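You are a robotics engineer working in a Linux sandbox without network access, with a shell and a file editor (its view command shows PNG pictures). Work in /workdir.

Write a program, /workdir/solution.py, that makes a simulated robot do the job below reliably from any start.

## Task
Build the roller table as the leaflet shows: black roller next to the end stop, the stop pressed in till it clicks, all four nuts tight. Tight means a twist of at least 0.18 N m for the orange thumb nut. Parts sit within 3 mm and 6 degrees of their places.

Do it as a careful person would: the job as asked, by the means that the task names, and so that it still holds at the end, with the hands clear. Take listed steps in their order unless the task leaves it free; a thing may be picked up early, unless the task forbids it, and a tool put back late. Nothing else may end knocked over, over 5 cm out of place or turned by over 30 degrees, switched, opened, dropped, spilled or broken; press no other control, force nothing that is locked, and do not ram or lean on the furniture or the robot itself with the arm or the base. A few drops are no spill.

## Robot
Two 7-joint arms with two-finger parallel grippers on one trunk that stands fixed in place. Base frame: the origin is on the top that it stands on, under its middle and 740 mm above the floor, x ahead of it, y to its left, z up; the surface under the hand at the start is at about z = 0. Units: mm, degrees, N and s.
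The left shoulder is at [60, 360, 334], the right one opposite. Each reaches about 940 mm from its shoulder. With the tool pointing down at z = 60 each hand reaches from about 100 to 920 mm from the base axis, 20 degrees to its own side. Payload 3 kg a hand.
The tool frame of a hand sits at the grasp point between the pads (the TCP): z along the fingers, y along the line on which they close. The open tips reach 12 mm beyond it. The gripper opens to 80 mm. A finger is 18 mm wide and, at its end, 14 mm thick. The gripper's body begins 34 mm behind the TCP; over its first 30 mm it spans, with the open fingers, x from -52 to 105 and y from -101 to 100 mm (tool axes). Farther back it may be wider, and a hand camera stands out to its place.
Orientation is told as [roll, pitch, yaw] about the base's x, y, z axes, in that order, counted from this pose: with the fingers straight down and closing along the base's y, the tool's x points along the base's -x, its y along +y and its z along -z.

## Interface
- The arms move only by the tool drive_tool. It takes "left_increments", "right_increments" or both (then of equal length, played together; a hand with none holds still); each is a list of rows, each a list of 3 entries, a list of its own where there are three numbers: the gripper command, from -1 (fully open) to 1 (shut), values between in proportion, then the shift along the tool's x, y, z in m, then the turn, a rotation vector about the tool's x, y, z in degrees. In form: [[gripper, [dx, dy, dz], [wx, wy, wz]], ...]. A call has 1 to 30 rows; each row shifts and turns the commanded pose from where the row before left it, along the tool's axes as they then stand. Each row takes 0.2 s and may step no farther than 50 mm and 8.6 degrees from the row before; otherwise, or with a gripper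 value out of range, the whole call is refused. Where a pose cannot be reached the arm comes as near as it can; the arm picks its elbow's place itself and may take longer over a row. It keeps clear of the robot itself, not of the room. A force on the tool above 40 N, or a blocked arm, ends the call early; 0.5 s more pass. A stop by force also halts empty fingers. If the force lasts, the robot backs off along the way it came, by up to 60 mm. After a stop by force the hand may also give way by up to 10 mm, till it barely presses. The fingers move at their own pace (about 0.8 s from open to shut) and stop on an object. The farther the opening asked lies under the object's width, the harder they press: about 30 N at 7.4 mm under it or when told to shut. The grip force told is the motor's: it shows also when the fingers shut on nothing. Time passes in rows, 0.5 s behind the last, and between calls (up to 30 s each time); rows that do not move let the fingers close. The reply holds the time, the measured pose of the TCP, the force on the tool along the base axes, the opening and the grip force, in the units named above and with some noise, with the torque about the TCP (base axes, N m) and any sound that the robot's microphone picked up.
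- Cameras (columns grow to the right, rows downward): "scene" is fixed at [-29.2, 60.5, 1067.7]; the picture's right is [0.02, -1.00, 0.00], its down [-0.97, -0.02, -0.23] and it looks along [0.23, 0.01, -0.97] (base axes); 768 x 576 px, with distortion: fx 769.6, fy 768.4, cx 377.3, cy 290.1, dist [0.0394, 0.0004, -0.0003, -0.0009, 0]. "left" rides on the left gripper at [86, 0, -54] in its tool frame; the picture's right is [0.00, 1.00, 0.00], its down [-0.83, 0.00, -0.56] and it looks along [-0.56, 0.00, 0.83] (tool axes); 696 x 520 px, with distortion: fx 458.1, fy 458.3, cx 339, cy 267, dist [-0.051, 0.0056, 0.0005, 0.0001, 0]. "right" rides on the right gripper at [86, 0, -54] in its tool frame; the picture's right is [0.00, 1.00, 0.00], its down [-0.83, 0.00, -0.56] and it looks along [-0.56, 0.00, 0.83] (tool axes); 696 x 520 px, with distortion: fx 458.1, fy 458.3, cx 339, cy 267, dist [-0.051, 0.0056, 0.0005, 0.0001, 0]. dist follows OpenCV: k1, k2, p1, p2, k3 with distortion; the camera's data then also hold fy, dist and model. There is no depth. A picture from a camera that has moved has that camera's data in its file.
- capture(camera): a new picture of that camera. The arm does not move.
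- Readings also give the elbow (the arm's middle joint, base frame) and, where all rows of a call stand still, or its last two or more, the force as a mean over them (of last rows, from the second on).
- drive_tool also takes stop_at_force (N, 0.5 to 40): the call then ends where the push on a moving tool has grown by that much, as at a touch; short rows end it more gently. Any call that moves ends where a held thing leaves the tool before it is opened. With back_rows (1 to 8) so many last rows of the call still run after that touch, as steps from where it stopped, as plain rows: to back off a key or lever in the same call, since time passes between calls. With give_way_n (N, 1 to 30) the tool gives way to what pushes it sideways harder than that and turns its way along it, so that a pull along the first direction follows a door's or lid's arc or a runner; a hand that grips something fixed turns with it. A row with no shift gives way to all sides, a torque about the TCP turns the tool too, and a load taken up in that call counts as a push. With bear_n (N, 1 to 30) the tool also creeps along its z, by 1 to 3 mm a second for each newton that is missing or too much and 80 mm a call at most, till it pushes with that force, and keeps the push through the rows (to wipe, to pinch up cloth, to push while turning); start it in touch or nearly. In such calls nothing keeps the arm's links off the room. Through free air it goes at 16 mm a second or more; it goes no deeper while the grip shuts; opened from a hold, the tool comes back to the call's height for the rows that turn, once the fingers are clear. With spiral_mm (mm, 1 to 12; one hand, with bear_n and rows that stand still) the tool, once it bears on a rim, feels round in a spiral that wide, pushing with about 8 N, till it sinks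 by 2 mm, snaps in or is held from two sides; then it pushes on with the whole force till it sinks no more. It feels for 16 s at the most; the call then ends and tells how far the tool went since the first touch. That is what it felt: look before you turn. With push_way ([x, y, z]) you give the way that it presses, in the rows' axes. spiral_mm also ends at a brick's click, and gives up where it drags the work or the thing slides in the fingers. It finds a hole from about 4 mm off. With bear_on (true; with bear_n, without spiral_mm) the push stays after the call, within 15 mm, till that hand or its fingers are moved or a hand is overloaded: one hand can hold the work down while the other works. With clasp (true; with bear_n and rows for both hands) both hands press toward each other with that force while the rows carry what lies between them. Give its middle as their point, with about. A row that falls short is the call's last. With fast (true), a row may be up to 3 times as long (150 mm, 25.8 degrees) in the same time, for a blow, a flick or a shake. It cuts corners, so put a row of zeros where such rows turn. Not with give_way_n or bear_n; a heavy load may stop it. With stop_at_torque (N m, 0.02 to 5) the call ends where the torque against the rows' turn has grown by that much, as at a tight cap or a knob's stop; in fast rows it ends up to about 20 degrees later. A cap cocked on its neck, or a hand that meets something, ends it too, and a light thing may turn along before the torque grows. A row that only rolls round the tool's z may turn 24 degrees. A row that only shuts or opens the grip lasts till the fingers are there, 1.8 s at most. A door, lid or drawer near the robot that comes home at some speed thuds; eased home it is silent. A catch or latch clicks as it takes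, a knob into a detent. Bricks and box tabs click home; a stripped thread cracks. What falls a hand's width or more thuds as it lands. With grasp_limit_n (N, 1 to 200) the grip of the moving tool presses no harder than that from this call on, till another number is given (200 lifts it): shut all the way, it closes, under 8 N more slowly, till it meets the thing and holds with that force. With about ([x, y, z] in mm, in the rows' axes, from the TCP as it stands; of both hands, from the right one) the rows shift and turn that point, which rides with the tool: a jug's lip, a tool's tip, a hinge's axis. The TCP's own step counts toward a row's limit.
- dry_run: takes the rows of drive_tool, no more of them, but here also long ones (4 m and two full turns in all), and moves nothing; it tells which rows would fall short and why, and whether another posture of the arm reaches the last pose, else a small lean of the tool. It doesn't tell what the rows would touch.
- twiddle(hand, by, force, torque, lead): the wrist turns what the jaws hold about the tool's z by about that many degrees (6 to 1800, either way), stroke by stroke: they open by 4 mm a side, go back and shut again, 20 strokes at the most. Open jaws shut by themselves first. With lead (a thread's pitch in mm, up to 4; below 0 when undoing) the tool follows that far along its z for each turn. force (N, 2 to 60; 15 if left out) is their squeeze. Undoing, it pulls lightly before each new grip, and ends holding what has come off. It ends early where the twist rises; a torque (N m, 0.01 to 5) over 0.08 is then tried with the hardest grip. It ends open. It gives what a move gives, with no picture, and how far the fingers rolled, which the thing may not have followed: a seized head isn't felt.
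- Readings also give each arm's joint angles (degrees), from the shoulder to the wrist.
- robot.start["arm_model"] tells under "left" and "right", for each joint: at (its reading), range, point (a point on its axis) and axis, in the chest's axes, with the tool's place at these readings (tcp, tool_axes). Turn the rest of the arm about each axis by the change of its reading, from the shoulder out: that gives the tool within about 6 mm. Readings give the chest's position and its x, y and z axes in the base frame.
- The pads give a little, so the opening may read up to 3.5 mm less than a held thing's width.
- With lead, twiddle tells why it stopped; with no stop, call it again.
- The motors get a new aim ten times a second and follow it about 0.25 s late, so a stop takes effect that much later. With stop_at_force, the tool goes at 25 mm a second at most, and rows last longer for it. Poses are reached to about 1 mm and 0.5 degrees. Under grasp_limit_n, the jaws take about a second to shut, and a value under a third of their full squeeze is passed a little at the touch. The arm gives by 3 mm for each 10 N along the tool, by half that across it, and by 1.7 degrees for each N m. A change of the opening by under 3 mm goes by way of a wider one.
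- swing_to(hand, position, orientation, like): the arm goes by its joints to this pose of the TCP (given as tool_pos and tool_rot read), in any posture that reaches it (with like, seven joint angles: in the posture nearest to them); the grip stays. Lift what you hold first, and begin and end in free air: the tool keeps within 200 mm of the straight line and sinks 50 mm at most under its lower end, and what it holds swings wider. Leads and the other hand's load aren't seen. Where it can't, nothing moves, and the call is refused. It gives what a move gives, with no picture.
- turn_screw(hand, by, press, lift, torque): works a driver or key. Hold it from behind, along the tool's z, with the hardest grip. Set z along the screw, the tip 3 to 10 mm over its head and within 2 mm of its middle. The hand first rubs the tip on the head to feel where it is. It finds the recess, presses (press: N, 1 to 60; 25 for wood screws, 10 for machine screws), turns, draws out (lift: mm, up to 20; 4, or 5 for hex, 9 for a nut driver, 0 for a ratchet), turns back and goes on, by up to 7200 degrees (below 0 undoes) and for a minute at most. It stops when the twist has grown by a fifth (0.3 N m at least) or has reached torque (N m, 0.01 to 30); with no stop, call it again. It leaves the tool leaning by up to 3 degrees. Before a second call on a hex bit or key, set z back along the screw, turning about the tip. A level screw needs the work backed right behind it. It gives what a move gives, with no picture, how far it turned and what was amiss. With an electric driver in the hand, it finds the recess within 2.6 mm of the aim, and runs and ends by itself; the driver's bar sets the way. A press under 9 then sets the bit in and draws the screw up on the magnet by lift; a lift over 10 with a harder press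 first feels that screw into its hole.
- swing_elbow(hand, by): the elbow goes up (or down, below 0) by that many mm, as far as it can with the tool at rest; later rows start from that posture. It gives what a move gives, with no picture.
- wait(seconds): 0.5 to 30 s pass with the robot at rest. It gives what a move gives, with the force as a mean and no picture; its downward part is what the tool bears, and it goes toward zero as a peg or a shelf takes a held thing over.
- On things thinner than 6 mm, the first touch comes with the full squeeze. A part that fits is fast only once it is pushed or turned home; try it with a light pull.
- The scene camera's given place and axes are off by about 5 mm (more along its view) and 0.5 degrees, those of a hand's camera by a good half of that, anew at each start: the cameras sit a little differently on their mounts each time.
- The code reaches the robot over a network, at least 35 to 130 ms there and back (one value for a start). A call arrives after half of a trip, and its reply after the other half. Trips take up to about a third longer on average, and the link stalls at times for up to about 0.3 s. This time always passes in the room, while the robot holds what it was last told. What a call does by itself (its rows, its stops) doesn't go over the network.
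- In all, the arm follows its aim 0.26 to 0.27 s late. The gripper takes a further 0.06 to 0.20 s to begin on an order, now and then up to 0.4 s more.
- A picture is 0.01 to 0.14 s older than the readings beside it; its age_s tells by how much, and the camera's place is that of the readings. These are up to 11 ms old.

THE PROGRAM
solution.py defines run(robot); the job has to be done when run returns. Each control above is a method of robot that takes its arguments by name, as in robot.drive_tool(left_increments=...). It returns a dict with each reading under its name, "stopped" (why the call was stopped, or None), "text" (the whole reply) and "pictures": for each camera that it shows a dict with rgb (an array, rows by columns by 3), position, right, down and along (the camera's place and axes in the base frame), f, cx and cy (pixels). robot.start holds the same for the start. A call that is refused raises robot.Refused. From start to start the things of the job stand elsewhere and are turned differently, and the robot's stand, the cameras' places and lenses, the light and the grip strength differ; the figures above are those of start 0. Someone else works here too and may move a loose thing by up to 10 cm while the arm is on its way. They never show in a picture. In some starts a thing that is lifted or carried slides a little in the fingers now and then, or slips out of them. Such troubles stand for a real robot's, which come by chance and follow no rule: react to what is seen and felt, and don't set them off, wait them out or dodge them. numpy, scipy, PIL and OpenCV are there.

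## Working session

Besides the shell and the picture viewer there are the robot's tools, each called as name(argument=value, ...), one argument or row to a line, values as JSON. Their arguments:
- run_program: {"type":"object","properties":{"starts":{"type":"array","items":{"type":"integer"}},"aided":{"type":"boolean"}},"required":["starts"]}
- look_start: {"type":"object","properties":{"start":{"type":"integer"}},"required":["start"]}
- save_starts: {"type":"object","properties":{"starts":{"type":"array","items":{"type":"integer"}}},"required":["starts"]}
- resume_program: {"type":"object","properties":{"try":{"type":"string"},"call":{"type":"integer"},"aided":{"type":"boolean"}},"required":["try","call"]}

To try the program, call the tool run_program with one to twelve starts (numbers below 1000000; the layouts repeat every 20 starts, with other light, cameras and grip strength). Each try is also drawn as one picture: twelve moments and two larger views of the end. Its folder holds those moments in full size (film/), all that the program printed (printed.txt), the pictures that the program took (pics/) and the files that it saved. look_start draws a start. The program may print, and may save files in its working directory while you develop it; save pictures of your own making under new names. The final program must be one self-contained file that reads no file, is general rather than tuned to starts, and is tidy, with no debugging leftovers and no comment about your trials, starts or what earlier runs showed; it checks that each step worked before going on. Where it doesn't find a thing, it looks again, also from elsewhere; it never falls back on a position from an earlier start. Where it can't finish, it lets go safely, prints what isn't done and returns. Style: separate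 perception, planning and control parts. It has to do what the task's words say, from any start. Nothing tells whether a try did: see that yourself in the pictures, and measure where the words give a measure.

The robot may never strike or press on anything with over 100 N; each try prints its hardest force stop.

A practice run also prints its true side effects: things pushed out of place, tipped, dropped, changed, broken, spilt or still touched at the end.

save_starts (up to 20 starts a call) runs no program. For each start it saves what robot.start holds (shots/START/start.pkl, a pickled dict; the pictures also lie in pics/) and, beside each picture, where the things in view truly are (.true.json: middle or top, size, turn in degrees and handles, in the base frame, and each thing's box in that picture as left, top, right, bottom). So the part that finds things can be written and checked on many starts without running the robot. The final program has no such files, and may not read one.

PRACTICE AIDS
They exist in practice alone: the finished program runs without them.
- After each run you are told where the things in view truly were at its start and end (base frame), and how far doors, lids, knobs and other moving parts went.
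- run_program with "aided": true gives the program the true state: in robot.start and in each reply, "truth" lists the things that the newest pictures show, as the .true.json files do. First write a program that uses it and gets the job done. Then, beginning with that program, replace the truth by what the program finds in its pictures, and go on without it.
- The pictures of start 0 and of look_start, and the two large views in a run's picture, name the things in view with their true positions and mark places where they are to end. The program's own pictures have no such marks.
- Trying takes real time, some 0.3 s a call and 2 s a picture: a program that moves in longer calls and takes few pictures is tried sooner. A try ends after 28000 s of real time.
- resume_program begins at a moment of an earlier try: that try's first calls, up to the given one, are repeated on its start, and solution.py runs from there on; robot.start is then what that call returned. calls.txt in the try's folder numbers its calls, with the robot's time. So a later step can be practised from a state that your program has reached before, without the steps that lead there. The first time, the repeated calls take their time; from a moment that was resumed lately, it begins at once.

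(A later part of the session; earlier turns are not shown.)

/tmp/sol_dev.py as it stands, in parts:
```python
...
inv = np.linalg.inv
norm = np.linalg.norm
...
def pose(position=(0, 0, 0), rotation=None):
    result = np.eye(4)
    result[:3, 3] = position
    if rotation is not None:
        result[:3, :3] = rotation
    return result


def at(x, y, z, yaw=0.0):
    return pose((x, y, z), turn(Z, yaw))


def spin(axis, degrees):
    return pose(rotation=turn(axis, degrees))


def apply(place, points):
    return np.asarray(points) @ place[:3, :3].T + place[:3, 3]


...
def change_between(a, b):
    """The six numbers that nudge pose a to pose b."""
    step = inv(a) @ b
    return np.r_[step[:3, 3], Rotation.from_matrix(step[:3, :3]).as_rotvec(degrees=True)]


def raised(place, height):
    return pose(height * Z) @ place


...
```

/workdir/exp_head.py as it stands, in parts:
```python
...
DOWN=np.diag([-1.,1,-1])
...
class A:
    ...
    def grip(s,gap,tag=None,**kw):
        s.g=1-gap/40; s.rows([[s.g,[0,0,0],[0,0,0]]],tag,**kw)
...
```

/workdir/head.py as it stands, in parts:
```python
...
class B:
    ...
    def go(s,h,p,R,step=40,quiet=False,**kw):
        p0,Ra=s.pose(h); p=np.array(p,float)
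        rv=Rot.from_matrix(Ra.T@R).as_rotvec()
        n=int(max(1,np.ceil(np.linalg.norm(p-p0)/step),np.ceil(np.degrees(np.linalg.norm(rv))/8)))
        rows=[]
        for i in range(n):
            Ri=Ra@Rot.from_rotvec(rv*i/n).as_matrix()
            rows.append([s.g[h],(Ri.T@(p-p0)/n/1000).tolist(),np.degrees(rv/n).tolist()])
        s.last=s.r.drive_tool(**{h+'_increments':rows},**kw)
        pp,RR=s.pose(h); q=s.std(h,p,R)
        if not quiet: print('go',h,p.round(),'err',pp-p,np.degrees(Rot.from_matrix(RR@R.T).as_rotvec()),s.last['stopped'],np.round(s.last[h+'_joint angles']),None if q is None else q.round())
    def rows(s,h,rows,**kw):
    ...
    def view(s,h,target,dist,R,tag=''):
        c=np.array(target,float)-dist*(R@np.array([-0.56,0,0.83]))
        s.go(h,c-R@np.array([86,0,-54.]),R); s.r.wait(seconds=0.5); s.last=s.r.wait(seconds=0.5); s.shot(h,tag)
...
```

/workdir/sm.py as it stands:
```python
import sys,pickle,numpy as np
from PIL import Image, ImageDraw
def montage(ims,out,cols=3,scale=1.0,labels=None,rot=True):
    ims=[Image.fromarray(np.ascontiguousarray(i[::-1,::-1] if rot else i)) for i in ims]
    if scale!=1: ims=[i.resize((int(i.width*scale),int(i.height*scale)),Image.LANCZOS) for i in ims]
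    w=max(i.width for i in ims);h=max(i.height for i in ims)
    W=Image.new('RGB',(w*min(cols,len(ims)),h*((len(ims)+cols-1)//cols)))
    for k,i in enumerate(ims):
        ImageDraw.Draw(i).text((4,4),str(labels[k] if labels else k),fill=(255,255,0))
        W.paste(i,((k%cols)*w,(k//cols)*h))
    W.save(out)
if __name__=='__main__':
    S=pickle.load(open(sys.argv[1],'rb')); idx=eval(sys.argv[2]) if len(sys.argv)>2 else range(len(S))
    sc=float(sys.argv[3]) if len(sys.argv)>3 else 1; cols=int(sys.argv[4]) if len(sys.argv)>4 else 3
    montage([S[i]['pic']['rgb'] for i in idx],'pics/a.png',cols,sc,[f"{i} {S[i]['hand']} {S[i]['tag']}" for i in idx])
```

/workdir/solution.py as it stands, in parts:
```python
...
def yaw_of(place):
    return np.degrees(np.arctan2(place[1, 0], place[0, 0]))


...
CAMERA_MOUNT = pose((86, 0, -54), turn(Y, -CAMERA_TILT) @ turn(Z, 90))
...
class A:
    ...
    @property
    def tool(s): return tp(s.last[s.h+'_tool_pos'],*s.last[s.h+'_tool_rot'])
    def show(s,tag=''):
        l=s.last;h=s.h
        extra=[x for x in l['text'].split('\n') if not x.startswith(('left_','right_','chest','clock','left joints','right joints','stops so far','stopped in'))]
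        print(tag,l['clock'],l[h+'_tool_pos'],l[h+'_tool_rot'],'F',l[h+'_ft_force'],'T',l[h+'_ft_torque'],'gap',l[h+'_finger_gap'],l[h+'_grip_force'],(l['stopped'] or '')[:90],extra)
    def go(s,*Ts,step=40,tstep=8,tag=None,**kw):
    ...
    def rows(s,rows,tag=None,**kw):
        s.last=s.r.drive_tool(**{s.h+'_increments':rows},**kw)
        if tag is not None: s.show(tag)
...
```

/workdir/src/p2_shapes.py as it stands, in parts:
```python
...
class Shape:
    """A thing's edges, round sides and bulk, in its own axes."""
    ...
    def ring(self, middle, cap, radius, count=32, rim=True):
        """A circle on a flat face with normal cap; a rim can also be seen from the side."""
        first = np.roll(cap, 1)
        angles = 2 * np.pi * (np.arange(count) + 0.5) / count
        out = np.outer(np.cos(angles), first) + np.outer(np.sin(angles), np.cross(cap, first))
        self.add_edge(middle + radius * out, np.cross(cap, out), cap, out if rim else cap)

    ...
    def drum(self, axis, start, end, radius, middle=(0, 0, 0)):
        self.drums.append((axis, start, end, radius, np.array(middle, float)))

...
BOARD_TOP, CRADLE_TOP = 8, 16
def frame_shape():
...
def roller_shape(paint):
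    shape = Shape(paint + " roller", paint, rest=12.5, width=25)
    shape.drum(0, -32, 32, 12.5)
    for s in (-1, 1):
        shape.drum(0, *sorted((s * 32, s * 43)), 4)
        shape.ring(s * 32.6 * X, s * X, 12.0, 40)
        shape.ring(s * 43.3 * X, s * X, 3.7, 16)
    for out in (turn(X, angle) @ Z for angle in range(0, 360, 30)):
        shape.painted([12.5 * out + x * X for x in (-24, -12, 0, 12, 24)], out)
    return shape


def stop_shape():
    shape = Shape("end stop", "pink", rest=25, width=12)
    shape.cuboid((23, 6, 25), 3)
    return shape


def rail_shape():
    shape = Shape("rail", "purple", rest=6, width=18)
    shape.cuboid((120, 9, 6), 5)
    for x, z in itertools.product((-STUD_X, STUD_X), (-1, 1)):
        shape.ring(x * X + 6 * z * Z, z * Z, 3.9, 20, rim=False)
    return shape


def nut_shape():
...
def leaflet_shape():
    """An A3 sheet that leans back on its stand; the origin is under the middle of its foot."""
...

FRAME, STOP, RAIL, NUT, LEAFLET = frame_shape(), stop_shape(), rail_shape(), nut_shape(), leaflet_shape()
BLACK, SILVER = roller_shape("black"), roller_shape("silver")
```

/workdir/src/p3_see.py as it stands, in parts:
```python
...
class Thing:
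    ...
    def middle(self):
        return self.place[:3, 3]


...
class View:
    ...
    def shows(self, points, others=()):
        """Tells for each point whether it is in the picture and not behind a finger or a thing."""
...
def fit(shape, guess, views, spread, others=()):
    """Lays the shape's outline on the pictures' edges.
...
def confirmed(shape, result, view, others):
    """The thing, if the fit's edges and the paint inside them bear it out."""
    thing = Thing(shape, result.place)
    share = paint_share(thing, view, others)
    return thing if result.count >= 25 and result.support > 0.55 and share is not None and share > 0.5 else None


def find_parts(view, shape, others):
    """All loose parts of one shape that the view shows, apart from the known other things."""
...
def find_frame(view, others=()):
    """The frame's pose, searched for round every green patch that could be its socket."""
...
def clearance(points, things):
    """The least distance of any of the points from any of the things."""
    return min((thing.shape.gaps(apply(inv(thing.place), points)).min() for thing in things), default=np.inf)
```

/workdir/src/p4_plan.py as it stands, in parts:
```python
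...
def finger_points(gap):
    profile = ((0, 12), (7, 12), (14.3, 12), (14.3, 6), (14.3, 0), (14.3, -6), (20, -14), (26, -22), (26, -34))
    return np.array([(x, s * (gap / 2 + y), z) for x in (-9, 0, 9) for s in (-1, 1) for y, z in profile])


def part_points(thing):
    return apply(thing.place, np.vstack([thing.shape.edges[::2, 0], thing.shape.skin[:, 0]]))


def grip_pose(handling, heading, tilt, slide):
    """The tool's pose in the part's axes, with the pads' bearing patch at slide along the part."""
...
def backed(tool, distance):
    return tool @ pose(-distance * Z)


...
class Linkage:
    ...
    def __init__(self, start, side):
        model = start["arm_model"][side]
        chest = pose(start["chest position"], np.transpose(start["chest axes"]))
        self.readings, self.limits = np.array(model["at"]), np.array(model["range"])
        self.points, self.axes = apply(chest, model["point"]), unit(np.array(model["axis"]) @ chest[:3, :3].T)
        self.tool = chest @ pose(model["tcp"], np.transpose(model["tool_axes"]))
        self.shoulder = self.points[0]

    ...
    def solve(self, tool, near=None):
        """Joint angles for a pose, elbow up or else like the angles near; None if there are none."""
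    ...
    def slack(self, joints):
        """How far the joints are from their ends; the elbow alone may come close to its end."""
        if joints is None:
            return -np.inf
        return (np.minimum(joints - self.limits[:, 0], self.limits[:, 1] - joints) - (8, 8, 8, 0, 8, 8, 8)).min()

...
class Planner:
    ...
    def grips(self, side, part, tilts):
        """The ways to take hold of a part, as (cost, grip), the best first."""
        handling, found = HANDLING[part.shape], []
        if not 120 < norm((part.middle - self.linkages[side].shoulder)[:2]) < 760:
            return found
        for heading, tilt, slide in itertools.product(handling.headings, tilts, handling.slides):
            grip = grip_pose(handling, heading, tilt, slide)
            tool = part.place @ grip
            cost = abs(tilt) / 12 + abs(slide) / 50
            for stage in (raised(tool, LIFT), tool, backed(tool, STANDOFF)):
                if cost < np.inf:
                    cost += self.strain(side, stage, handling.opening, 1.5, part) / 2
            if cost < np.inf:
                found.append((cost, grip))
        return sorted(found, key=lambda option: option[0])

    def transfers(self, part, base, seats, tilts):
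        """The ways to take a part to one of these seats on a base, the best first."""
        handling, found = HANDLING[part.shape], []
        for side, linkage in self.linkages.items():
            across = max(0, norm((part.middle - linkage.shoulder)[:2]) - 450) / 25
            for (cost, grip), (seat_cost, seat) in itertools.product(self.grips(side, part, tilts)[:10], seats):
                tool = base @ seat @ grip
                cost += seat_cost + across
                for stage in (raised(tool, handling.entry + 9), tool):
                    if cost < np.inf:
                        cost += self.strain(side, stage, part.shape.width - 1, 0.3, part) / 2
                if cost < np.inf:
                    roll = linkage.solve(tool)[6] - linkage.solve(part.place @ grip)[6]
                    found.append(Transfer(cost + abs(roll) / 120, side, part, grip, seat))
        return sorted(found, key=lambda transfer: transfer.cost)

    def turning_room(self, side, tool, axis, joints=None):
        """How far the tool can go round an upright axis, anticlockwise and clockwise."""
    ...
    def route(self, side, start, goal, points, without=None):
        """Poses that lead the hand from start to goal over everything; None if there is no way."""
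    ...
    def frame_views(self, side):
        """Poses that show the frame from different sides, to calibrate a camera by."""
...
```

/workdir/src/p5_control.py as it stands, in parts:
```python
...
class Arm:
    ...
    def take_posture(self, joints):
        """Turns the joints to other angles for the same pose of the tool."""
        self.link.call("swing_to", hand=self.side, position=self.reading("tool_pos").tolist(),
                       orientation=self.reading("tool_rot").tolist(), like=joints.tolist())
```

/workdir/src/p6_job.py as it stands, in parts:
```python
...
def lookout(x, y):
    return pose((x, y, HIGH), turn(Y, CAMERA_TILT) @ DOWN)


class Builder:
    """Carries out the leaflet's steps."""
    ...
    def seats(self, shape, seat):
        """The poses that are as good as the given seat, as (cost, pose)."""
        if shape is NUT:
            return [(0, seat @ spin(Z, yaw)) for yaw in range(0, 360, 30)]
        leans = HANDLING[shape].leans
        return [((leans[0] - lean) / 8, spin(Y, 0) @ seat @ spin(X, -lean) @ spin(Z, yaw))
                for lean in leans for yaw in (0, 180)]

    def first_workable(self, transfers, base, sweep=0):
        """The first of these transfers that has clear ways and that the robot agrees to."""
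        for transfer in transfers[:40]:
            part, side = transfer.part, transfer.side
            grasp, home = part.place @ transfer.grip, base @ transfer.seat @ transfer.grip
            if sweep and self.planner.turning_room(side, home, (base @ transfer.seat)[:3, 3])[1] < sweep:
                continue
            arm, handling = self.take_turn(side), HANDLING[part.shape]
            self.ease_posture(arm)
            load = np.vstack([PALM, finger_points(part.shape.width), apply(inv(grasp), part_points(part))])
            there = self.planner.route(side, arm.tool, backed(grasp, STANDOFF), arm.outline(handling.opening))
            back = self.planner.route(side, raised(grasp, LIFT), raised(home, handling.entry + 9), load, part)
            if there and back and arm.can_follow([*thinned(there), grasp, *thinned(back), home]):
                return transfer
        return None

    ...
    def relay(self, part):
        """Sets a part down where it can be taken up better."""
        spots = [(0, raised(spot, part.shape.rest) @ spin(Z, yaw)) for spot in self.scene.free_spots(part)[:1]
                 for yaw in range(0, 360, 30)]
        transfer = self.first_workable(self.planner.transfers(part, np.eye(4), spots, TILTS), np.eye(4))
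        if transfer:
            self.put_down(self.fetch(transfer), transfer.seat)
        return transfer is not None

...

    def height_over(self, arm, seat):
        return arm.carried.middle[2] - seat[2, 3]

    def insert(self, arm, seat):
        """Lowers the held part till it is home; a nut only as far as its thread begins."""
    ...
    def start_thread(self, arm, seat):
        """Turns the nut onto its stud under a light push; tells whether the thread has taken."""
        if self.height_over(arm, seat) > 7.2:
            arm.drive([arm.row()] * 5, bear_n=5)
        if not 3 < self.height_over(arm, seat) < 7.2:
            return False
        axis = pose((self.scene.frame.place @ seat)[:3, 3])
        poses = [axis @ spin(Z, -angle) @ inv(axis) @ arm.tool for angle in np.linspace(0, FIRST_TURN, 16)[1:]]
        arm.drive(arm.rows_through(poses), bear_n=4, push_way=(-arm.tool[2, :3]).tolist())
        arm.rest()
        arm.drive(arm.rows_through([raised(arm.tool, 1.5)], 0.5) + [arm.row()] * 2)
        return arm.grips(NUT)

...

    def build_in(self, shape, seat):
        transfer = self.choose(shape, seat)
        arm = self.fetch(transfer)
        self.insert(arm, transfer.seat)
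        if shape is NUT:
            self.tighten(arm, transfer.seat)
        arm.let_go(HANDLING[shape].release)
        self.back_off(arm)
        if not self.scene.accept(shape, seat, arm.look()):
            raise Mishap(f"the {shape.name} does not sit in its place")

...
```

```bash
cd /workdir && python - <<'E'
s=open('src/p2_shapes.py').read()
s=s.replace('''FRAME, STOP, RAIL, NUT, LEAFLET = frame_shape(), stop_shape(), rail_shape(), nut_shape(), leaflet_shape()
BLACK, SILVER = roller_shape("black"), roller_shape("silver")
''','''def post_shape():
    """The foot of an arm, or the stand between the arms."""
    shape = Shape("post")
    shape.drum(2, 0, 420, 75)
    return shape


FRAME, STOP, RAIL, NUT = frame_shape(), stop_shape(), rail_shape(), nut_shape()
BLACK, SILVER = roller_shape("black"), roller_shape("silver")
LEAFLET, POST = leaflet_shape(), post_shape()
''')
s=s.replace('''    shape.drum(0, -32, 32, 12.5)
    for s in (-1, 1):
        shape.drum(0, *sorted((s * 32, s * 43)), 4)
        shape.ring(s * 32.6 * X, s * X, 12.0, 40)
        shape.ring(s * 43.3 * X, s * X, 3.7, 16)
''','''    shape.drum(0, -32, 32, 12.5)
    for s in (-1, 1):
        shape.drum(0, *sorted((s * 32, s * 43)), 4)
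        shape.ring(s * 32.6 * X, s * X, 12.0, 40)
        shape.ring(s * 43.3 * X, s * X, 3.7, 16)
''')
open('src/p2_shapes.py','w').write(s)
s=open('src/p3_see.py').read()
s+='''

def find_in_hand(view, load):
    """The held part's pose in the tool's axes; it is taken to have slid only where that is plain."""
    guess = view.tool @ load.place
    result = fit(load.shape, guess, [view], (7, 1, 7, 0, 9, 0))
    change = change_between(guess, result.place)
    if abs(change[2]) < 1.5 and abs(change[4]) < (1 if load.shape is RAIL else 4):
        result = fit(load.shape, guess @ pose(change[0] * X), [view], (2, 1, 0, 0, 0, 0.3 * (load.shape is RAIL)))
    return inv(view.tool) @ result.place if result.support > 0.4 else load.place


class Scene:
    """What stands where, as last seen."""

    def __init__(self, shoulders):
        self.posts = [Thing(POST, at(x, y, 0)) for x, y, _ in (*shoulders, np.zeros(3))]
        self.frame = self.leaflet = None
        self.loose, self.built = [], []
        self.spots = []     # flat places that the rails have left free

    def things(self, without=None):
        everything = (*self.posts, self.frame, self.leaflet, *self.built, *self.loose)
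        return [thing for thing in everything if thing and thing is not without]

    def parts(self, shape):
        return [part for part in self.loose if part.shape is shape]

    def add_parts(self, view):
        for shape in (RAIL, STOP, NUT, BLACK, SILVER):
            self.loose += find_parts(view, shape, self.things())

    def take_stock(self, view):
        """Brings everything up to date that a view from above shows."""
        if not self.track_frame(view):
            place = find_frame(view)
            if place is not None:
                self.move_frame(place)
        self.loose = [part for part in self.loose
                      if not view.shows(apply(part.place, part.shape.edges[:, 0]), self.posts).all()]
        self.add_parts(view)

    def move_frame(self, place):
        shift = place @ inv(self.frame.place)
        for thing in (self.frame, *self.built):
            thing.place = shift @ thing.place

    def track_frame(self, view, *in_front):
        """Follows the frame where it has moved a little; tells whether it was found."""
        result = fit(FRAME, self.frame.place, [view], (3, 3, 0, 0, 0, 1), [*self.built, *in_front])
        found = result.count > 30 and result.support > 0.5
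        if found:
            self.move_frame(result.place)
        return found

    def refit(self, part, view):
        """Measures a loose part from close by; forgets it, and tells so, if it is not there."""
        shape, others = part.shape, self.things(part)
        other_level = BOARD_TOP * np.sign(BOARD_TOP / 2 + shape.rest - part.middle[2])
        for place in (part.place, raised(part.place, other_level)):
            result = fit(shape, place, [view], (6, 6, 0, 0, 0, {NUT: 0, RAIL: 2}.get(shape, 7)), others)
            if confirmed(shape, result, view, others):
                part.place = result.place
                return True
        self.loose.remove(part)
        return False

    def take_away(self, part):
        self.loose.remove(part)
        if part.shape is RAIL:
            self.spots += [part.place @ at(x, 0, -RAIL.rest) for x in range(-90, 91, 30)]

    def free_spots(self, part):
        """Flat, free places well away from the arms' feet, the nearest to the part first."""
        spots = [spot for spot in self.spots if clearance(raised(spot, 10)[None, :3, 3], self.things(part)) > 45
                 and min(norm((spot - post.place)[:2, 3]) for post in self.posts) > 325]
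        return sorted(spots, key=lambda spot: norm(spot[:3, 3] - part.middle))

    def accept(self, shape, seat, view):
        """Counts a part as built in if the view shows it in its seat."""
        place = self.frame.place @ seat
        result = fit(shape, place, [view], (3, 3, 4, 0, 4 * (shape is not NUT), 0), [self.frame, *self.built])
        ends = shape.edges[:, 0]
        sits = result.support > 0.45 and norm(apply(result.place, ends) - apply(place, ends), axis=1).max() < 2.8
        (self.built if sits else self.loose).append(Thing(shape, place if sits else result.place))
        return sits
'''
open('src/p3_see.py','w').write(s)
E
cat > tplan.py <<'E'
"""offline: plan the whole job on the true layouts with a robot that does as told"""
from dv import *
import json,time,sol_dev
NM={'silver roller':SILVER,'black brake roller':BLACK,'purple guide rail':RAIL,'orange thumb nut':NUT,'pink end stop':STOP}
def layout(s,b):
    T={}
    for f in glob.glob(f'shots/{s}/pics/*.true.json'):
        for t in json.load(open(f))['things']: T[(t['name'],tuple(t['centre']))]=t
    sc=b.scene
    for t in T.values():
        c=t['centre']; n=t['name']
        if n=='roller table frame': sc.frame=Thing(FRAME,at(c[0],c[1],0,t['yaw'])@pose(-13.5*X))
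        elif n=='leaflet': lf=t
        elif n in NM:
            sh=NM[n]; sc.loose.append(Thing(sh,at(c[0],c[1],8+sh.rest,t['yaw']+(0 if sh in(RAIL,NUT) else 90))))
    sc.leaflet=Thing(LEAFLET,at(*lf['centre'][:2],0,lf['yaw'])@pose(-96.5*Y))
    R=sorted(sc.parts(SILVER),key=lambda p:p.middle[1])
    while len(sc.parts(SILVER))<5:
        p=Thing(SILVER,pose(R[-1].middle-R[-2].middle)@R[-1].place); sc.loose.append(p); R.append(p)
    if len(sc.parts(NUT))<4: sc.loose.append(Thing(NUT,at(205,-286,18)))
    return lf
if __name__=='__main__':
  for s in map(int,sys.argv[1:]):
    class R: start=pickle.load(open(f'shots/{s}/start.pkl','rb'))
    b=Builder(R); lf=layout(s,b); sc=b.scene; pl=b.planner; out=[]; t0=time.time()
    cur={h:lookout(*PARKS[h]) for h in PARKS}
    def workable(trs,base,sweep=0):
        for k,tr in enumerate(trs[:40]):
            part,side=tr.part,tr.side; h=HANDLING[part.shape]; grasp,home=part.place@tr.grip,base@tr.seat@tr.grip
            room=pl.turning_room(side,home,(base@tr.seat)[:3,3]) if sweep else None
            if sweep and room[1]<sweep: continue
            load=np.vstack([PALM,finger_points(part.shape.width),apply(inv(grasp),part_points(part))])
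            there=pl.route(side,cur[side],backed(grasp,STANDOFF),np.vstack([PALM,finger_points(h.opening)]))
            back=pl.route(side,raised(grasp,LIFT),raised(home,h.entry+9),load,part)
            if there and back:
                cur[side]=backed(home,40)
                g=Rotation.from_matrix(tr.grip[:3,:3]@DOWN).as_euler('xyz',degrees=True)
                out.append(f"{part.shape.name[:3]}{side[0].upper()} c{tr.cost:.1f} t{g[1]:.0f}"+(f" x{tr.grip[0,3]:.0f}" if part.shape is RAIL else '')+(f" l{np.degrees(np.arccos(min(1,tr.seat[2,2]))):.0f}" if part.shape.width==25 else '')+(f" {room}" if room else '')+(f" #{k}" if k else '')+f" z{max(p[2,3] for p in back):.0f}")
                return tr
    for shape,seat in STEPS:
        tr=None
        for rnd in range(2):
            parts=sorted(sc.parts(shape),key=lambda p:-p.middle[:2].sum())
            for part in parts:
                tr=workable(pl.transfers(part,sc.frame.place,b.seats(shape,seat),NUT_TILTS if shape is NUT else TILTS),sc.frame.place,FIRST_TURN*(shape is NUT))
                if tr: break
            if tr: break
            for part in parts:
                spots=[(0,raised(sp,shape.rest)@spin(Z,y)) for sp in sc.free_spots(part)[:1] for y in range(0,360,30)]
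                r=workable(pl.transfers(part,np.eye(4),spots,TILTS),np.eye(4))
                if r: part.place=r.seat; out[-1]='~'+out[-1]; break
        if not tr: out.append('FAIL '+shape.name); sc.built.append(Thing(shape,sc.frame.place@seat)); continue
        sc.take_away(tr.part); sc.built.append(Thing(shape,sc.frame.place@seat))
    print(s,round(time.time()-t0),len(pl.frame_views('left')),len(pl.frame_views('right')),' | '.join(out),flush=True)
E
timeout 550 python tplan.py 0 1
```

```text
0 25 4 4 endR c2.6 t30 z98 | blaR c3.3 t-10 l12 z124 | silL c2.5 t15 l8 z118 | silL c5.4 t25 l4 z123 | silL c6.1 t30 l4 z125 | silL c5.3 t30 l12 z94 | silR c0.4 t0 l16 z129 | raiL c2.0 t20 x3 z137 | raiR c0.9 t0 x4 z115 | nutL c7.1 t0 [120, 180] #1 z114 | nutL c11.3 t0 [6, 300] #1 z158 | nutL c6.6 t0 [108, 192] #2 z116 | ~nutR c4.9 t40 z63 | nutR c0.0 t0 [162, 138] #6 z118
1 30 4 4 endR c2.6 t25 z98 | blaR c3.2 t-10 l12 z124 | silL c2.0 t10 l12 z118 | silL c4.3 t20 l4 z118 | silL c5.2 t25 l8 z118 | silL c6.7 t20 l16 z118 | silR c1.7 t15 l16 z135 | raiL c1.3 t10 x-3 z111 | raiR c0.9 t0 x4 z116 | nutL c7.0 t0 [120, 180] #1 z114 | ~nutR c2.5 t30 z63 | nutR c0.4 t0 [24, 282] z121 | nutL c6.4 t0 [108, 192] #2 z118 | ~nutR c4.9 t40 z63 | nutR c0.4 t0 [30, 270] z119
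```

```bash
cd /workdir && python - <<'E'
s=open('src/p4_plan.py').read()
s=s.replace('''        if not 120 < norm((part.middle - self.linkages[side].shoulder)[:2]) < 760:
            return found
''','')
s=s.replace('''        for side, linkage in self.linkages.items():
            across = max(0, norm((part.middle - linkage.shoulder)[:2]) - 450) / 25
            for (cost, grip), (seat_cost, seat) in itertools.product(self.grips(side, part, tilts)[:10], seats):
                tool = base @ seat @ grip
                cost += seat_cost + across
''','''        for side, linkage in self.linkages.items():
            if part.middle[1] * np.sign(linkage.shoulder[1]) < -120:
                continue
            for (cost, grip), (seat_cost, seat) in itertools.product(self.grips(side, part, tilts)[:10], seats):
                tool = base @ seat @ grip
                cost += seat_cost
''')
open('src/p4_plan.py','w').write(s)
E
cat > dev_tail.py <<'E'


# ---- development log (not part of the final program)
import pickle as _pk, time as _tm
np.set_printoptions(precision=2, suppress=True, linewidth=200)
_N = [0]; _META = []; _B = []
def _r(a, n=1): return np.round(np.asarray(a, float), n).tolist()
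class _Spy:
    def __init__(s, robot): s._r = robot; s.start = robot.start; s.Refused = robot.Refused
    def __getattr__(s, name):
        f = getattr(s._r, name)
        def g(**kw):
            _N[0] += 1
            try: l = f(**kw)
            except s.Refused as e: print(f'#{_N[0]} {name} REFUSED', e); raise
            if name == 'capture': s.truth = l.get('truth'); return l
            if name == 'dry_run': print(f'#{_N[0]} dry', l['text'][:200]); return l
            h = kw.get('hand') or ('left' if 'left_increments' in kw else 'right' if 'right_increments' in kw else s.h); s.h = h
            extra = [x for x in l['text'].split('\n') if not x.startswith(('left_', 'right_', 'chest', 'clock', 'left joints', 'right joints', 'stops so far', 'stopped in'))]
            opt = {k: v for k, v in kw.items() if not k.endswith('increments') and k not in ('hand', 'position', 'orientation', 'like', 'push_way', 'seconds')}
            print(f"#{_N[0]} {l['clock']} {name[:5]} {h[0]}{len(kw.get(h + '_increments', []))}", opt or '', l[h + '_tool_pos'], l[h + '_tool_rot'], 'F', l[h + '_ft_force'], 'T', l[h + '_ft_torque'][2],
                  'gap', l[h + '_finger_gap'], 'q', _r(np.array(l[h + '_joint angles'])[[2, 3, 6]], 0), (l['stopped'] or '')[:110], extra or '')
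            return l
        return g
_look = Arm.look
def _look2(self):
    v = _look(self); sc = _B[0].scene
    _META.append(dict(n=_N[0], side=self.side, tool=v.tool, gap=self.gap, mount=self.camera.mount, grey=self.camera.grey, truth=getattr(self.link.robot, 'truth', None),
                      load=self.load and (self.load.shape.name, self.load.place), things=[(t.shape.name, t.place) for t in sc.things()], built=len(sc.built)))
    _pk.dump(_META, open('meta.pkl', 'wb')); print(f'#{_N[0]} look'); return v
Arm.look = _look2
_fit = fit
def fit(shape, guess, views, spread, others=()):
    import sys
    r = _fit(shape, guess, views, spread, others); who = sys._getframe(1).f_code.co_name
    if who in ('find_in_hand', 'track_frame', 'refit', 'accept'): print('   fit', who, shape.name, _r(change_between(guess, r.place), 2), round(r.support, 2), r.count)
    return r
def _wrap(cls, name, after=None):
    f = getattr(cls, name)
    def g(self, *a, **k):
        if after is None: print('==', name, *[x.name for x in a if isinstance(x, Shape)])
        r = f(self, *a, **k)
        if after: after(self, r, *a)
        return r
    setattr(cls, name, g)
for _n in ('build_in', 'recover', 'relay', 'tighten', 'insert', 'put_down'): _wrap(Builder, _n)
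def _scene(b, *a): print('   scene', [(t.shape.name[:6], *_r(t.middle, 0), round(yaw_of(t.place))) for t in b.scene.things()[3:] if t not in b.scene.built], [_r(change_between(CAMERA_MOUNT, a.camera.mount), 2) for a in b.arms.values()])
_wrap(Builder, 'survey', _scene); _wrap(Builder, 'search', _scene)
_wrap(Builder, 'first_workable', lambda b, t, ts, *a: print('   plan', t and (ts.index(t), t.side, round(t.cost, 1), _r(t.part.middle, 0), _r(t.grip[:3, 3]), _r(Rotation.from_matrix(t.grip[:3, :3] @ DOWN).as_euler('xyz', degrees=True), 0), _r(t.seat[:3, 3], 0), round(np.degrees(np.arccos(min(1, t.seat[2, 2]))))), len(ts)))
_wrap(Builder, 'height_over', lambda b, r, *a: print('   height', round(r, 2)))
_init = Builder.__init__
def _init2(self, robot): _init(self, _Spy(robot)); _B.append(self)
Builder.__init__ = _init2
E
cat > mkdev.sh <<'E'
#!/bin/bash
cat src/p*.py dev_tail.py $1 > solution.py; python -m pyflakes solution.py 2>/dev/null | head; python -c "import solution"
E
chmod +x mkdev.sh; ./mkdev.sh; (timeout 550 python tplan.py 2 3 4 5 6 7 8 9 10 > /tmp/a.txt 2>&1 &) ; sleep 3; timeout 550 python tplan.py 11 12 13 14 15 16 17 18 19 > /tmp/b.txt 2>&1; sleep 20; cat /tmp/a.txt /tmp/b.txt
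```

```text
2 43 4 4 endR c2.5 t25 z98 | blaR c3.2 t-10 l12 z123 | silL c2.9 t15 l8 z93 | silL c5.9 t25 l4 z96 | silL c6.9 t30 l4 z119 | FAIL silver roller | FAIL silver roller | raiL c2.1 t20 x3 z167 | raiR c0.8 t0 x4 z115 | ~nutR c2.1 t25 z63 | nutR c0.5 t0 [12, 294] z114 | ~nutR c2.5 t30 z63 | nutR c0.4 t0 [18, 282] z95 | ~nutR c2.9 t35 z63 | nutR c0.4 t0 [18, 282] z112 | ~nutR c4.9 t40 z63 | nutR c0.4 t0 [24, 276] z118
3 42 4 4 endR c2.6 t25 z98 | blaR c3.2 t-10 l12 z123 | silL c2.9 t15 l8 z118 | silL c5.8 t25 l4 z96 | silL c6.7 t30 l4 z119 | FAIL silver roller | FAIL silver roller | raiL c2.1 t20 x3 z167 | raiR c0.8 t0 x4 z115 | ~nutR c2.1 t25 z63 | nutR c0.4 t0 [84, 216] z94 | ~nutR c2.5 t30 z63 | nutR c0.4 t0 [96, 210] z152 | ~nutR c2.9 t35 z63 | nutR c0.4 t0 [96, 204] z112 | ~nutR c4.9 t40 z63 | nutR c0.4 t0 [102, 192] z119
4 24 4 4 endR c2.2 t25 z118 | blaR c2.5 t-10 l12 z123 | silL c2.0 t10 l12 z118 | silL c5.2 t20 l4 z121 | silL c6.3 t30 l4 z119 | silL c6.6 t30 l12 z94 | FAIL silver roller | raiL c1.8 t15 x3 z166 | raiR c0.5 t0 x4 z114 | ~nutR c1.9 t20 z62 | nutR c0.0 t0 [78, 222] z113 | ~nutR c3.0 t35 z63 | nutR c0.1 t0 [84, 216] z149 | ~nutR c2.5 t30 z63 | nutR c0.1 t0 [90, 216] z112 | ~nutR c4.4 t40 z63 | nutR c0.1 t0 [96, 210] z118
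5 28 4 4 endR c2.2 t25 z98 | blaR c2.7 t-10 l12 z124 | silL c2.1 t10 l12 z93 | silL c4.5 t20 l4 z96 | silL c5.7 t25 l8 z118 | silR c5.3 t20 l16 z134 | FAIL silver roller | raiL c1.7 t15 x3 z136 | raiR c0.4 t0 x4 z114 | ~nutR c1.7 t20 z62 | nutR c0.1 t0 [144, 156] z113 | ~nutR c2.2 t25 z63 | nutR c0.0 t0 [186, 120] #7 z120 | ~nutR c2.9 t35 z63 | nutR c0.0 t0 [168, 132] #8 z112 | ~nutR c4.0 t35 z64 | nutR c0.1 t0 [180, 126] #8 z118
6 32 4 4 endR c2.6 t25 z98 | blaR c3.2 t10 l12 z125 | silL c2.1 t10 l12 z118 | silL c4.3 t20 l4 z118 | silL c5.2 t25 l8 z118 | silL c3.9 t25 l16 z93 | silR c0.3 t0 l16 z130 | raiL c3.4 t10 x-41 z207 | raiR c0.9 t0 x4 z117 | ~nutR c2.1 t25 z63 | nutR c0.4 t0 [18, 288] #7 z115 | ~nutR c2.5 t30 z63 | ~nutR c0.4 t0 z40 | FAIL nut | nutR c0.4 t0 [12, 294] #6 z113 | ~nutR c2.9 t35 z63 | nutR c0.5 t0 [18, 288] #5 z121
7 24 4 4 endR c2.6 t25 z119 | blaR c3.3 t-10 l12 z123 | silL c3.1 t20 l8 z118 | silL c6.6 t30 l0 z123 | silL c7.8 t30 l4 z119 | silL c7.4 t30 l12 z94 | FAIL silver roller | raiL c2.4 t25 x2 z113 | raiR c0.9 t0 x4 z116 | ~nutR c2.1 t25 z63 | nutR c0.4 t0 [54, 246] z113 | ~nutR c2.5 t30 z63 | nutR c0.5 t0 [60, 240] z121 | ~nutR c2.9 t35 z63 | nutR c0.5 t0 [66, 240] z112 | ~nutR c4.9 t40 z63 | nutR c0.5 t0 [24, 282] #2 z120
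8 24 4 4 endR c2.6 t25 z119 | blaR c3.3 t10 l12 z123 | silL c3.0 t20 l8 z118 | silL c5.8 t25 l4 z119 | silL c6.5 t30 l4 z120 | silL c7.4 t30 l12 z120 | FAIL silver roller | raiL c2.1 t20 x3 z138 | raiR c1.0 t0 x4 z116 | ~nutR c2.1 t25 z63 | nutR c0.4 t0 [180, 126] #3 z94 | ~nutR c2.5 t30 z63 | nutR c0.5 t0 [180, 120] #3 z152 | ~nutR c2.9 t35 z63 | nutR c0.5 t0 [174, 126] #1 z113 | ~nutR c4.9 t40 z63 | nutR c0.5 t0 [174, 126] #1 z120
9 24 4 4 endR c2.5 t25 z122 | blaR c3.2 t-10 l12 z124 | silL c1.6 t10 l12 z93 | silL c3.4 t15 l12 z118 | silL c5.0 t20 l8 z118 | silL c5.6 t25 l16 z118 | silR c0.3 t0 l16 z127 | raiL c1.3 t10 x3 z136 | raiR c2.6 t15 x41 z182 | ~nutR c2.2 t25 z65 | nutR c0.5 t0 [186, 120] #1 z114 | ~nutR c2.6 t30 z91 | nutR c0.4 t0 [72, 228] #1 z152 | ~nutR c3.0 t35 z63 | nutR c0.4 t0 [72, 228] #1 z112 | ~nutR c4.9 t40 z63 | nutR c0.4 t0 [168, 132] #3 z118
11 27 4 4 endR c2.6 t25 z98 | blaR c3.3 t10 l12 z124 | silL c2.3 t15 l8 z118 | silL c5.3 t20 l4 z119 | silL c6.0 t25 l8 z119 | silL c5.1 t25 l16 z119 | silL c1.5 t10 l16 z120 | raiL c1.7 t15 x3 z112 | raiR c0.9 t0 x4 z116 | ~nutR c2.1 t25 z63 | nutR c0.4 t0 [168, 132] #3 z94 | ~nutR c2.5 t30 z63 | nutR c0.4 t0 [174, 126] #3 z121 | ~nutR c2.9 t35 z63 | nutR c0.5 t0 [180, 120] #3 z113 | ~nutR c4.9 t40 z63 | nutR c0.5 t0 [186, 120] #3 z120
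12 25 4 4 endR c2.6 t25 z121 | blaR c3.2 t-10 l12 z123 | silL c3.2 t20 l8 z145 | silL c6.2 t25 l4 z118 | silL c6.2 t30 l4 z119 | silL c5.4 t25 l16 z118 | silR c0.3 t0 l16 z128 | raiL c2.2 t10 x-3 z136 | raiR c0.8 t0 x4 z115 | ~nutR c2.1 t25 z63 | nutR c0.5 t0 [144, 156] z114 | ~nutR c2.5 t30 z63 | nutR c0.4 t0 [150, 150] z151 | ~nutR c2.9 t35 z63 | nutR c0.4 t0 [150, 150] z112 | ~nutR c4.9 t40 z63 | nutR c0.4 t0 [102, 204] z119
13 25 4 4 endR c2.6 t25 z98 | blaR c3.2 t10 l12 z124 | silL c2.9 t15 l8 z118 | silL c5.7 t25 l4 z123 | silL c6.5 t30 l4 z125 | silL c5.9 t30 l12 z94 | silR c0.3 t0 l16 z129 | raiL c2.0 t20 x3 z113 | raiR c0.8 t0 x4 z116 | ~nutR c2.1 t25 z63 | nutR c0.5 t0 [102, 204] z115 | ~nutR c2.5 t30 z63 | nutR c0.4 t0 [108, 192] z122 | ~nutR c2.9 t35 z63 | nutR c0.4 t0 [108, 192] #1 z113 | ~nutR c4.9 t40 z63 | nutR c0.4 t0 [84, 216] z120
14 24 4 4 endR c2.5 t25 z98 | blaR c3.2 t10 l12 z123 | silL c2.8 t15 l8 z118 | silL c5.8 t25 l4 z122 | silL c6.9 t30 l4 z119 | silL c7.0 t30 l12 z119 | silR c0.5 t0 l16 z128 | raiL c2.1 t20 x3 z113 | raiR c0.8 t0 x4 z115 | ~nutR c2.1 t25 z63 | nutR c0.5 t0 [174, 126] #1 z114 | ~nutR c2.5 t30 z63 | nutR c0.4 t0 [186, 120] #1 z152 | ~nutR c2.9 t35 z63 | nutR c0.4 t0 [186, 120] #1 z112 | ~nutR c4.9 t40 z63 | nutR c0.4 t0 [174, 126] #3 z119
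15 26 4 4 endR c2.6 t25 z98 | blaR c3.2 t10 l12 z123 | silL c1.6 t10 l12 z93 | silL c4.3 t20 l4 z96 | silL c6.0 t25 l8 z118 | FAIL silver roller | FAIL silver roller | raiL c1.6 t15 x3 z111 | raiR c0.9 t0 x4 z115 | ~nutR c2.1 t25 z63 | nutR c0.4 t0 [180, 120] #1 z94 | ~nutR c2.5 t30 z63 | nutR c0.4 t0 [174, 132] #3 z120 | ~nutR c2.9 t35 z63 | nutR c0.4 t0 [174, 126] #3 z112 | ~nutR c4.9 t40 z63 | nutR c0.4 t0 [180, 120] #3 z119
16 25 4 4 endR c2.6 t25 z98 | blaR c3.2 t-10 l12 z123 | silL c3.0 t20 l8 z118 | silL c6.3 t25 l4 z126 | silL c7.0 t30 l4 z120 | silL c6.6 t30 l12 z120 | silL c1.5 t15 l16 z119 | raiL c2.3 t20 x3 z113 | raiR c0.9 t0 x4 z116 | ~nutR c2.1 t25 z63 | nutR c0.4 t0 [18, 282] z114 | ~nutR c2.5 t30 z63 | nutR c0.4 t0 [24, 276] z121 | ~nutR c2.9 t35 z63 | nutR c0.4 t0 [30, 270] z112 | ~nutR c4.9 t40 z63 | nutR c0.5 t0 [36, 270] z120
17 24 4 4 endR c2.6 t25 z119 | blaR c3.3 t-10 l12 z123 | silL c2.3 t15 l8 z118 | silL c5.2 t20 l4 z118 | silL c6.1 t30 l4 z119 | silL c5.2 t30 l12 z94 | FAIL silver roller | raiL c1.7 t15 x3 z112 | raiR c0.9 t0 x4 z116 | ~nutR c2.1 t25 z63 | nutR c0.4 t0 [24, 276] z113 | ~nutR c2.9 t35 z63 | nutR c0.5 t0 [30, 270] z121 | ~nutR c4.9 t40 z63 | nutR c0.5 t0 [36, 270] z112 | ~nutR c4.9 t40 z63 | nutR c0.5 t0 [6, 294] z120
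18 26 4 4 endR c2.4 t25 z98 | blaR c2.9 t10 l12 z123 | silL c2.1 t10 l12 z117 | silL c4.4 t20 l4 z121 | silL c5.5 t25 l8 z118 | silL c8.4 t20 l16 z118 | FAIL silver roller | raiL c1.6 t15 x-3 z112 | raiR c0.7 t0 x4 z115 | ~nutR c2.1 t25 z63 | nutR c0.3 t0 [108, 198] #1 z114 | ~nutR c2.9 t35 z63 | nutR c0.2 t0 [6, 294] z121 | ~nutR c2.5 t30 z63 | nutR c0.3 t0 [132, 174] #2 z112 | ~nutR c4.6 t40 z63 | nutR c0.3 t0 [120, 180] z119
19 26 4 4 endR c2.5 t25 z122 | blaR c3.2 t10 l12 z124 | silL c1.9 t10 l12 z118 | silL c4.5 t20 l4 z96 | silL c5.7 t25 l8 z118 | silR c0.3 t0 l16 z126 | FAIL silver roller | raiL c1.6 t15 x-3 z167 | raiR c0.8 t0 x4 z116 | ~nutR c2.1 t25 z63 | nutR c0.5 t0 [186, 120] #3 z115 | ~nutR c2.5 t30 z63 | nutR c0.4 t0 [180, 126] #1 z122 | ~nutR c2.9 t35 z63 | nutR c0.4 t0 [180, 126] #1 z113 | ~nutR c4.9 t40 z63 | nutR c0.4 t0 [168, 132] #3 z119
```

```bash
cd /workdir && cat /tmp/a.txt | tail -1 | cut -c1-200; cat > /tmp/d.py <<'E'
import sys; sys.path.insert(0,'/workdir')
from tplan import *
for s in (2,4,15,17,18):
    class R: start=pickle.load(open(f'shots/{s}/start.pkl','rb'))
    b=Builder(R); lf=layout(s,b); sc=b.scene; pl=b.planner
    print(s,sc.frame.middle,yaw_of(sc.frame.place),[(p.middle[:2].tolist(),round(yaw_of(p.place))) for p in sc.parts(SILVER)],lf['centre'])
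    for p in sc.parts(SILVER):
        side='left' if p.middle[1]>0 else 'right'
        print('   ',p.middle,[(round(c,1),round(Rotation.from_matrix(g[:3,:3]@DOWN).as_euler('xyz',degrees=True)[1])) for c,g in pl.grips(side,p,TILTS)])
    for k,(shape,seat) in enumerate(STEPS[:7]):
        if k>=5:
          for side in ('left','right'):
            out=[]
            for tilt in (0,15,25,30,35):
              for c,st in b.seats(shape,seat):
                tool=sc.frame.place@st@grip_pose(ROLLING,0,tilt,0)
                r=[(round(pl.linkages[side].slack(pl.linkages[side].solve(t)),0),round(clearance(apply(t,finger_points(24)),sc.things()),1),round(pl.room(t,PALM))) for t in (raised(tool,22),tool)]
                if c in (0,2) and tool[0,0]<0: out.append((tilt,c,r))
            print('  ',k,side,out)
        sc.built.append(Thing(shape,sc.frame.place@seat))
E
python /tmp/d.py 2>&1 | sed 's/np.float64//g' | cut -c1-700 | head -24
```

```text
9 24 4 4 endR c2.5 t25 z122 | blaR c3.2 t-10 l12 z124 | silL c1.6 t10 l12 z93 | silL c3.4 t15 l12 z118 | silL c5.0 t20 l8 z118 | silL c5.6 t25 l16 z118 | silR c0.3 t0 l16 z127 | raiL c1.3 t10 x3 z136 
2 [249.35 148.4    0.  ] -83.0 [([257.0, 548.0], 0), ([256.0, 484.0], 0), ([256.0, 420.0], 0), ([256.0, 356.0], 0), ([230.0, -76.0], 0)] [535.0, 199.0, 133.0]
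    [257.  548.   20.5] [(1.7, 20), ((1.7), 15), (2.1, 25), (2.5, 30), (2.9, 35), ((3.0), 10), (3.3, 40)]
    [256.  484.   20.5] [(2.5, 30), ((2.6), 25), (2.9, 35), (3.3, 40), ((4.4), 20)]
    [256.  420.   20.5] [(2.9, 35), ((3.3), 30), (3.3, 40), ((5.3), 25)]
    [256.  356.   20.5] []
    [230.  -76.   20.5] [((2.0), 0), ((2.0), 0), ((4.0), 20)]
   5 left [(0, 0.0, [((1.0), (16.6), 36), ((-10.0), (1.7), 20)]), (0, 2.0, [((-9.0), (10.4), 40), ((-8.0), (1.4), 23)]), (15, 0.0, [((-2.0), (16.6), 27), ((1.0), (1.7), 11)]), (15, 2.0, [((-2.0), (10.4), 32), ((0.0), (1.2), 13)]), (25, 0.0, [((2.0), (16.6), 21), ((4.0), (1.7), 6)]), (25, 2.0, [((4.0), (10.4), 26), ((5.0), (1.2), 7)]), (30, 0.0, [((4.0), (16.6), 18), ((6.0), (1.7), 3)]), (30, 2.0, [((6.0), (10.4), 23), ((8.0), (1.2), 4)]), (35, 0.0, [((7.0), (16.6), 14), ((9.0), (1.7), -1)]), (35, 2.0, [((9.0), (10.4), 20), ((10.0), (1.3), 3)])]
   5 right [(0, 0.0, [((39.0), (16.6), 36), ((39.0), (1.7), 20)]), (0, 2.0, [((46.0), (10.4), 40), ((46.0), (1.4), 23)]), (15, 0.0, [((50.0), (16.6), 27), ((48.0), (1.7), 11)]), (15, 2.0, [((57.0), (10.4), 32), ((55.0), (1.2), 13)]), (25, 0.0, [((48.0), (16.6), 21), ((45.0), (1.7), 6)]), (25, 2.0, [((54.0), (10.4), 26), ((52.0), (1.2), 7)]), (30, 0.0, [((46.0), (16.6), 18), ((43.0), (1.7), 3)]), (30, 2.0, [((53.0), (10.4), 23), ((50.0), (1.2), 4)]), (35, 0.0, [((44.0), (16.6), 14), ((41.0), (1.7), -1)]), (35, 2.0, [((51.0), (10.4), 20), ((48.0), (1.3), 3)])]
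   6 left [(0, 0.0, [((-4.0), (16.6), 27), ((1.0), (1.7), 21)]), (0, 2.0, [((-14.0), (10.4), 40), ((-12.0), (1.4), 23)]), (15, 0.0, [((-6.0), (16.6), 38), ((-2.0), (1.7), 16)]), (15, 2.0, [((-6.0), (10.4), 32), ((-4.0), (1.2), 13)]), (25, 0.0, [((-2.0), (16.6), 32), ((0.0), (1.7), 12)]), (25, 2.0, [((-0.0), (10.4), 26), ((1.0), (1.2), 7)]), (30, 0.0, [((1.0), (16.6), 29), ((3.0), (1.7), 9)]), (30, 2.0, [((3.0), (10.4), 23), ((4.0), (1.2), 4)]), (35, 0.0, [((4.0), (16.6), 25), ((6.0), (1.7), 6)]), (35, 2.0, [((6.0), (10.4), 20), ((7.0), (1.3), 3)])]
   6 right [(0, 0.0, [((39.0), (16.6), 27), ((38.0), (1.7), 21)]), (0, 2.0, [((44.0), (10.4), 40), ((44.0), (1.4), 23)]), (15, 0.0, [((45.0), (16.6), 38), ((42.0), (1.7), 16)]), (15, 2.0, [((52.0), (10.4), 32), ((50.0), (1.2), 13)]), (25, 0.0, [((41.0), (16.6), 32), ((39.0), (1.7), 12)]), (25, 2.0, [((50.0), (10.4), 26), ((47.0), (1.2), 7)]), (30, 0.0, [((39.0), (16.6), 29), ((37.0), (1.7), 9)]), (30, 2.0, [((48.0), (10.4), 23), ((45.0), (1.2), 4)]), (35, 0.0, [((37.0), (16.6), 25), ((35.0), (1.7), 6)]), (35, 2.0, [((46.0), (10.4), 20), ((43.0), (1.3), 3)])]
4 [265.71 136.48   0.  ] -93.0 [([288.0, 544.0], -10), ([278.0, 481.0], -10), ([267.0, 418.0], -10), ([256.0, 355.0], -10), ([246.0, -76.0], -2)] [505.0, 78.0, 133.0]
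    [288.  544.   20.5] [((1.2), 10), (1.2, 15), (1.7, 20), (2.1, 25), ((2.3), 20), (2.5, 30), ((2.8), 25), (2.9, 35), (3.3, 40), ((3.4), 30), ((4.0), 35), ((4.3), -10), ((4.5), 40)]
    [278.  481.   20.5] [(2.1, 25), (2.5, 30), ((2.6), 20), (2.9, 35), (3.3, 40), ((4.2), 15)]
    [267.  418.   20.5] [((2.7), 30), (2.9, 35), (3.3, 40), ((4.3), 25)]
    [256.  355.   20.5] [(2.9, 35), (3.3, 40), ((4.0), 30)]
    [246.  -76.   20.5] [((1.8), 0), ((1.8), 0), ((3.8), 20)]
   5 left [(0, 0.0, [((3.0), (16.6), 36), ((7.0), (1.7), 20)]), (0, 2.0, [((-5.0), (10.4), 40), ((-3.0), (1.4), 23)]), (15, 0.0, [((3.0), (16.6), 27), ((6.0), (1.7), 11)]), (15, 2.0, [((4.0), (10.4), 32), ((5.0), (1.2), 13)]), (25, 0.0, [((8.0), (16.6), 21), ((9.0), (1.7), 6)]), (25, 2.0, [((10.0), (10.4), 26), ((10.0), (1.2), 7)]), (30, 0.0, [((11.0), (16.6), 18), ((12.0), (1.7), 3)]), (30, 2.0, [((13.0), (10.4), 23), ((13.0), (1.2), 4)]), (35, 0.0, [((14.0), (16.6), 14), ((15.0), (1.7), -1)]), (35, 2.0, [((16.0), (10.4), 20), ((17.0), (1.3), 3)])]
   5 right [(0, 0.0, [((34.0), (16.6), 36), ((33.0), (1.7), 20)]), (0, 2.0, [((39.0), (10.4), 40), ((39.0), (1.4), 23)]), (15, 0.0, [((45.0), (16.6), 27), ((45.0), (1.7), 11)]), (15, 2.0, [((58.0), (10.4), 32), ((55.0), (1.2), 13)]), (25, 0.0, [((49.0), (16.6), 21), ((47.0), (1.7), 6)]), (25, 2.0, [((56.0), (10.4), 26), ((53.0), (1.2), 7)]), (30, 0.0, [((47.0), (16.6), 18), ((45.0), (1.7), 3)]), (30, 2.0, [((54.0), (10.4), 23), ((52.0), (1.2), 4)]), (35, 0.0, [((46.0), (16.6), 14), ((43.0), (1.7), -1)]), (35, 2.0, [((53.0), (10.4), 20), ((50.0), (1.3), 3)])]
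   6 left [(0, 0.0, [((-1.0), (16.6), 43), ((4.0), (1.7), 22)]), (0, 2.0, [((-8.0), (10.4), 40), ((-7.0), (1.4), 23)]), (15, 0.0, [((1.0), (16.6), 38), ((3.0), (1.7), 19)]), (15, 2.0, [((0.0), (10.4), 32), ((1.0), (1.2), 13)]), (25, 0.0, [((6.0), (16.6), 32), ((7.0), (1.7), 12)]), (25, 2.0, [((7.0), (10.4), 26), ((7.0), (1.2), 7)]), (30, 0.0, [((9.0), (16.6), 29), ((10.0), (1.7), 9)]), (30, 2.0, [((10.0), (10.4), 23), ((11.0), (1.2), 4)]), (35, 0.0, [((12.0), (16.6), 25), ((13.0), (1.7), 6)]), (35, 2.0, [((13.0), (10.4), 20), ((14.0), (1.3), 3)])]
   6 right [(0, 0.0, [((33.0), (16.6), 43), ((33.0), (1.7), 22)]), (0, 2.0, [((37.0), (10.4), 40), ((37.0), (1.4), 23)]), (15, 0.0, [((43.0), (16.6), 38), ((43.0), (1.7), 19)]), (15, 2.0, [((53.0), (10.4), 32), ((51.0), (1.2), 13)]), (25, 0.0, [((43.0), (16.6), 32), ((40.0), (1.7), 12)]), (25, 2.0, [((51.0), (10.4), 26), ((48.0), (1.2), 7)]), (30, 0.0, [((41.0), (16.6), 29), ((39.0), (1.7), 9)]), (30, 2.0, [((49.0), (10.4), 23), ((47.0), (1.2), 4)]), (35, 0.0, [((39.0), (16.6), 25), ((37.0), (1.7), 6)]), (35, 2.0, [((47.0), (10.4), 20), ((45.0), (1.3), 3)])]
15 [255.53 143.49   0.  ] -88.0 [([290.0, 552.0], -6), ([283.0, 488.0], -6), ([276.0, 425.0], -6), ([269.0, 361.0], -6), ([230.0, -76.0], 0)] [551.0, 137.0, 133.0]
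    [290.  552.   20.5] [((0.9), 10), (1.2, 15), (1.7, 20), ((2.0), 20), (2.1, 25), (2.5, 30), ((2.5), 25), (2.9, 35), ((3.2), 30), (3.3, 40), ((3.7), -10), ((3.8), 35), ((4.4), 40)]
    [283.  488.   20.5] [((1.7), 20), (2.1, 25), (2.5, 30), (2.9, 35), ((3.2), 15), (3.3, 40)]
    [276.  425.   20.5] [(2.5, 30), (2.9, 35), ((2.9), 25), (3.3, 40), ((5.0), 20)]
```

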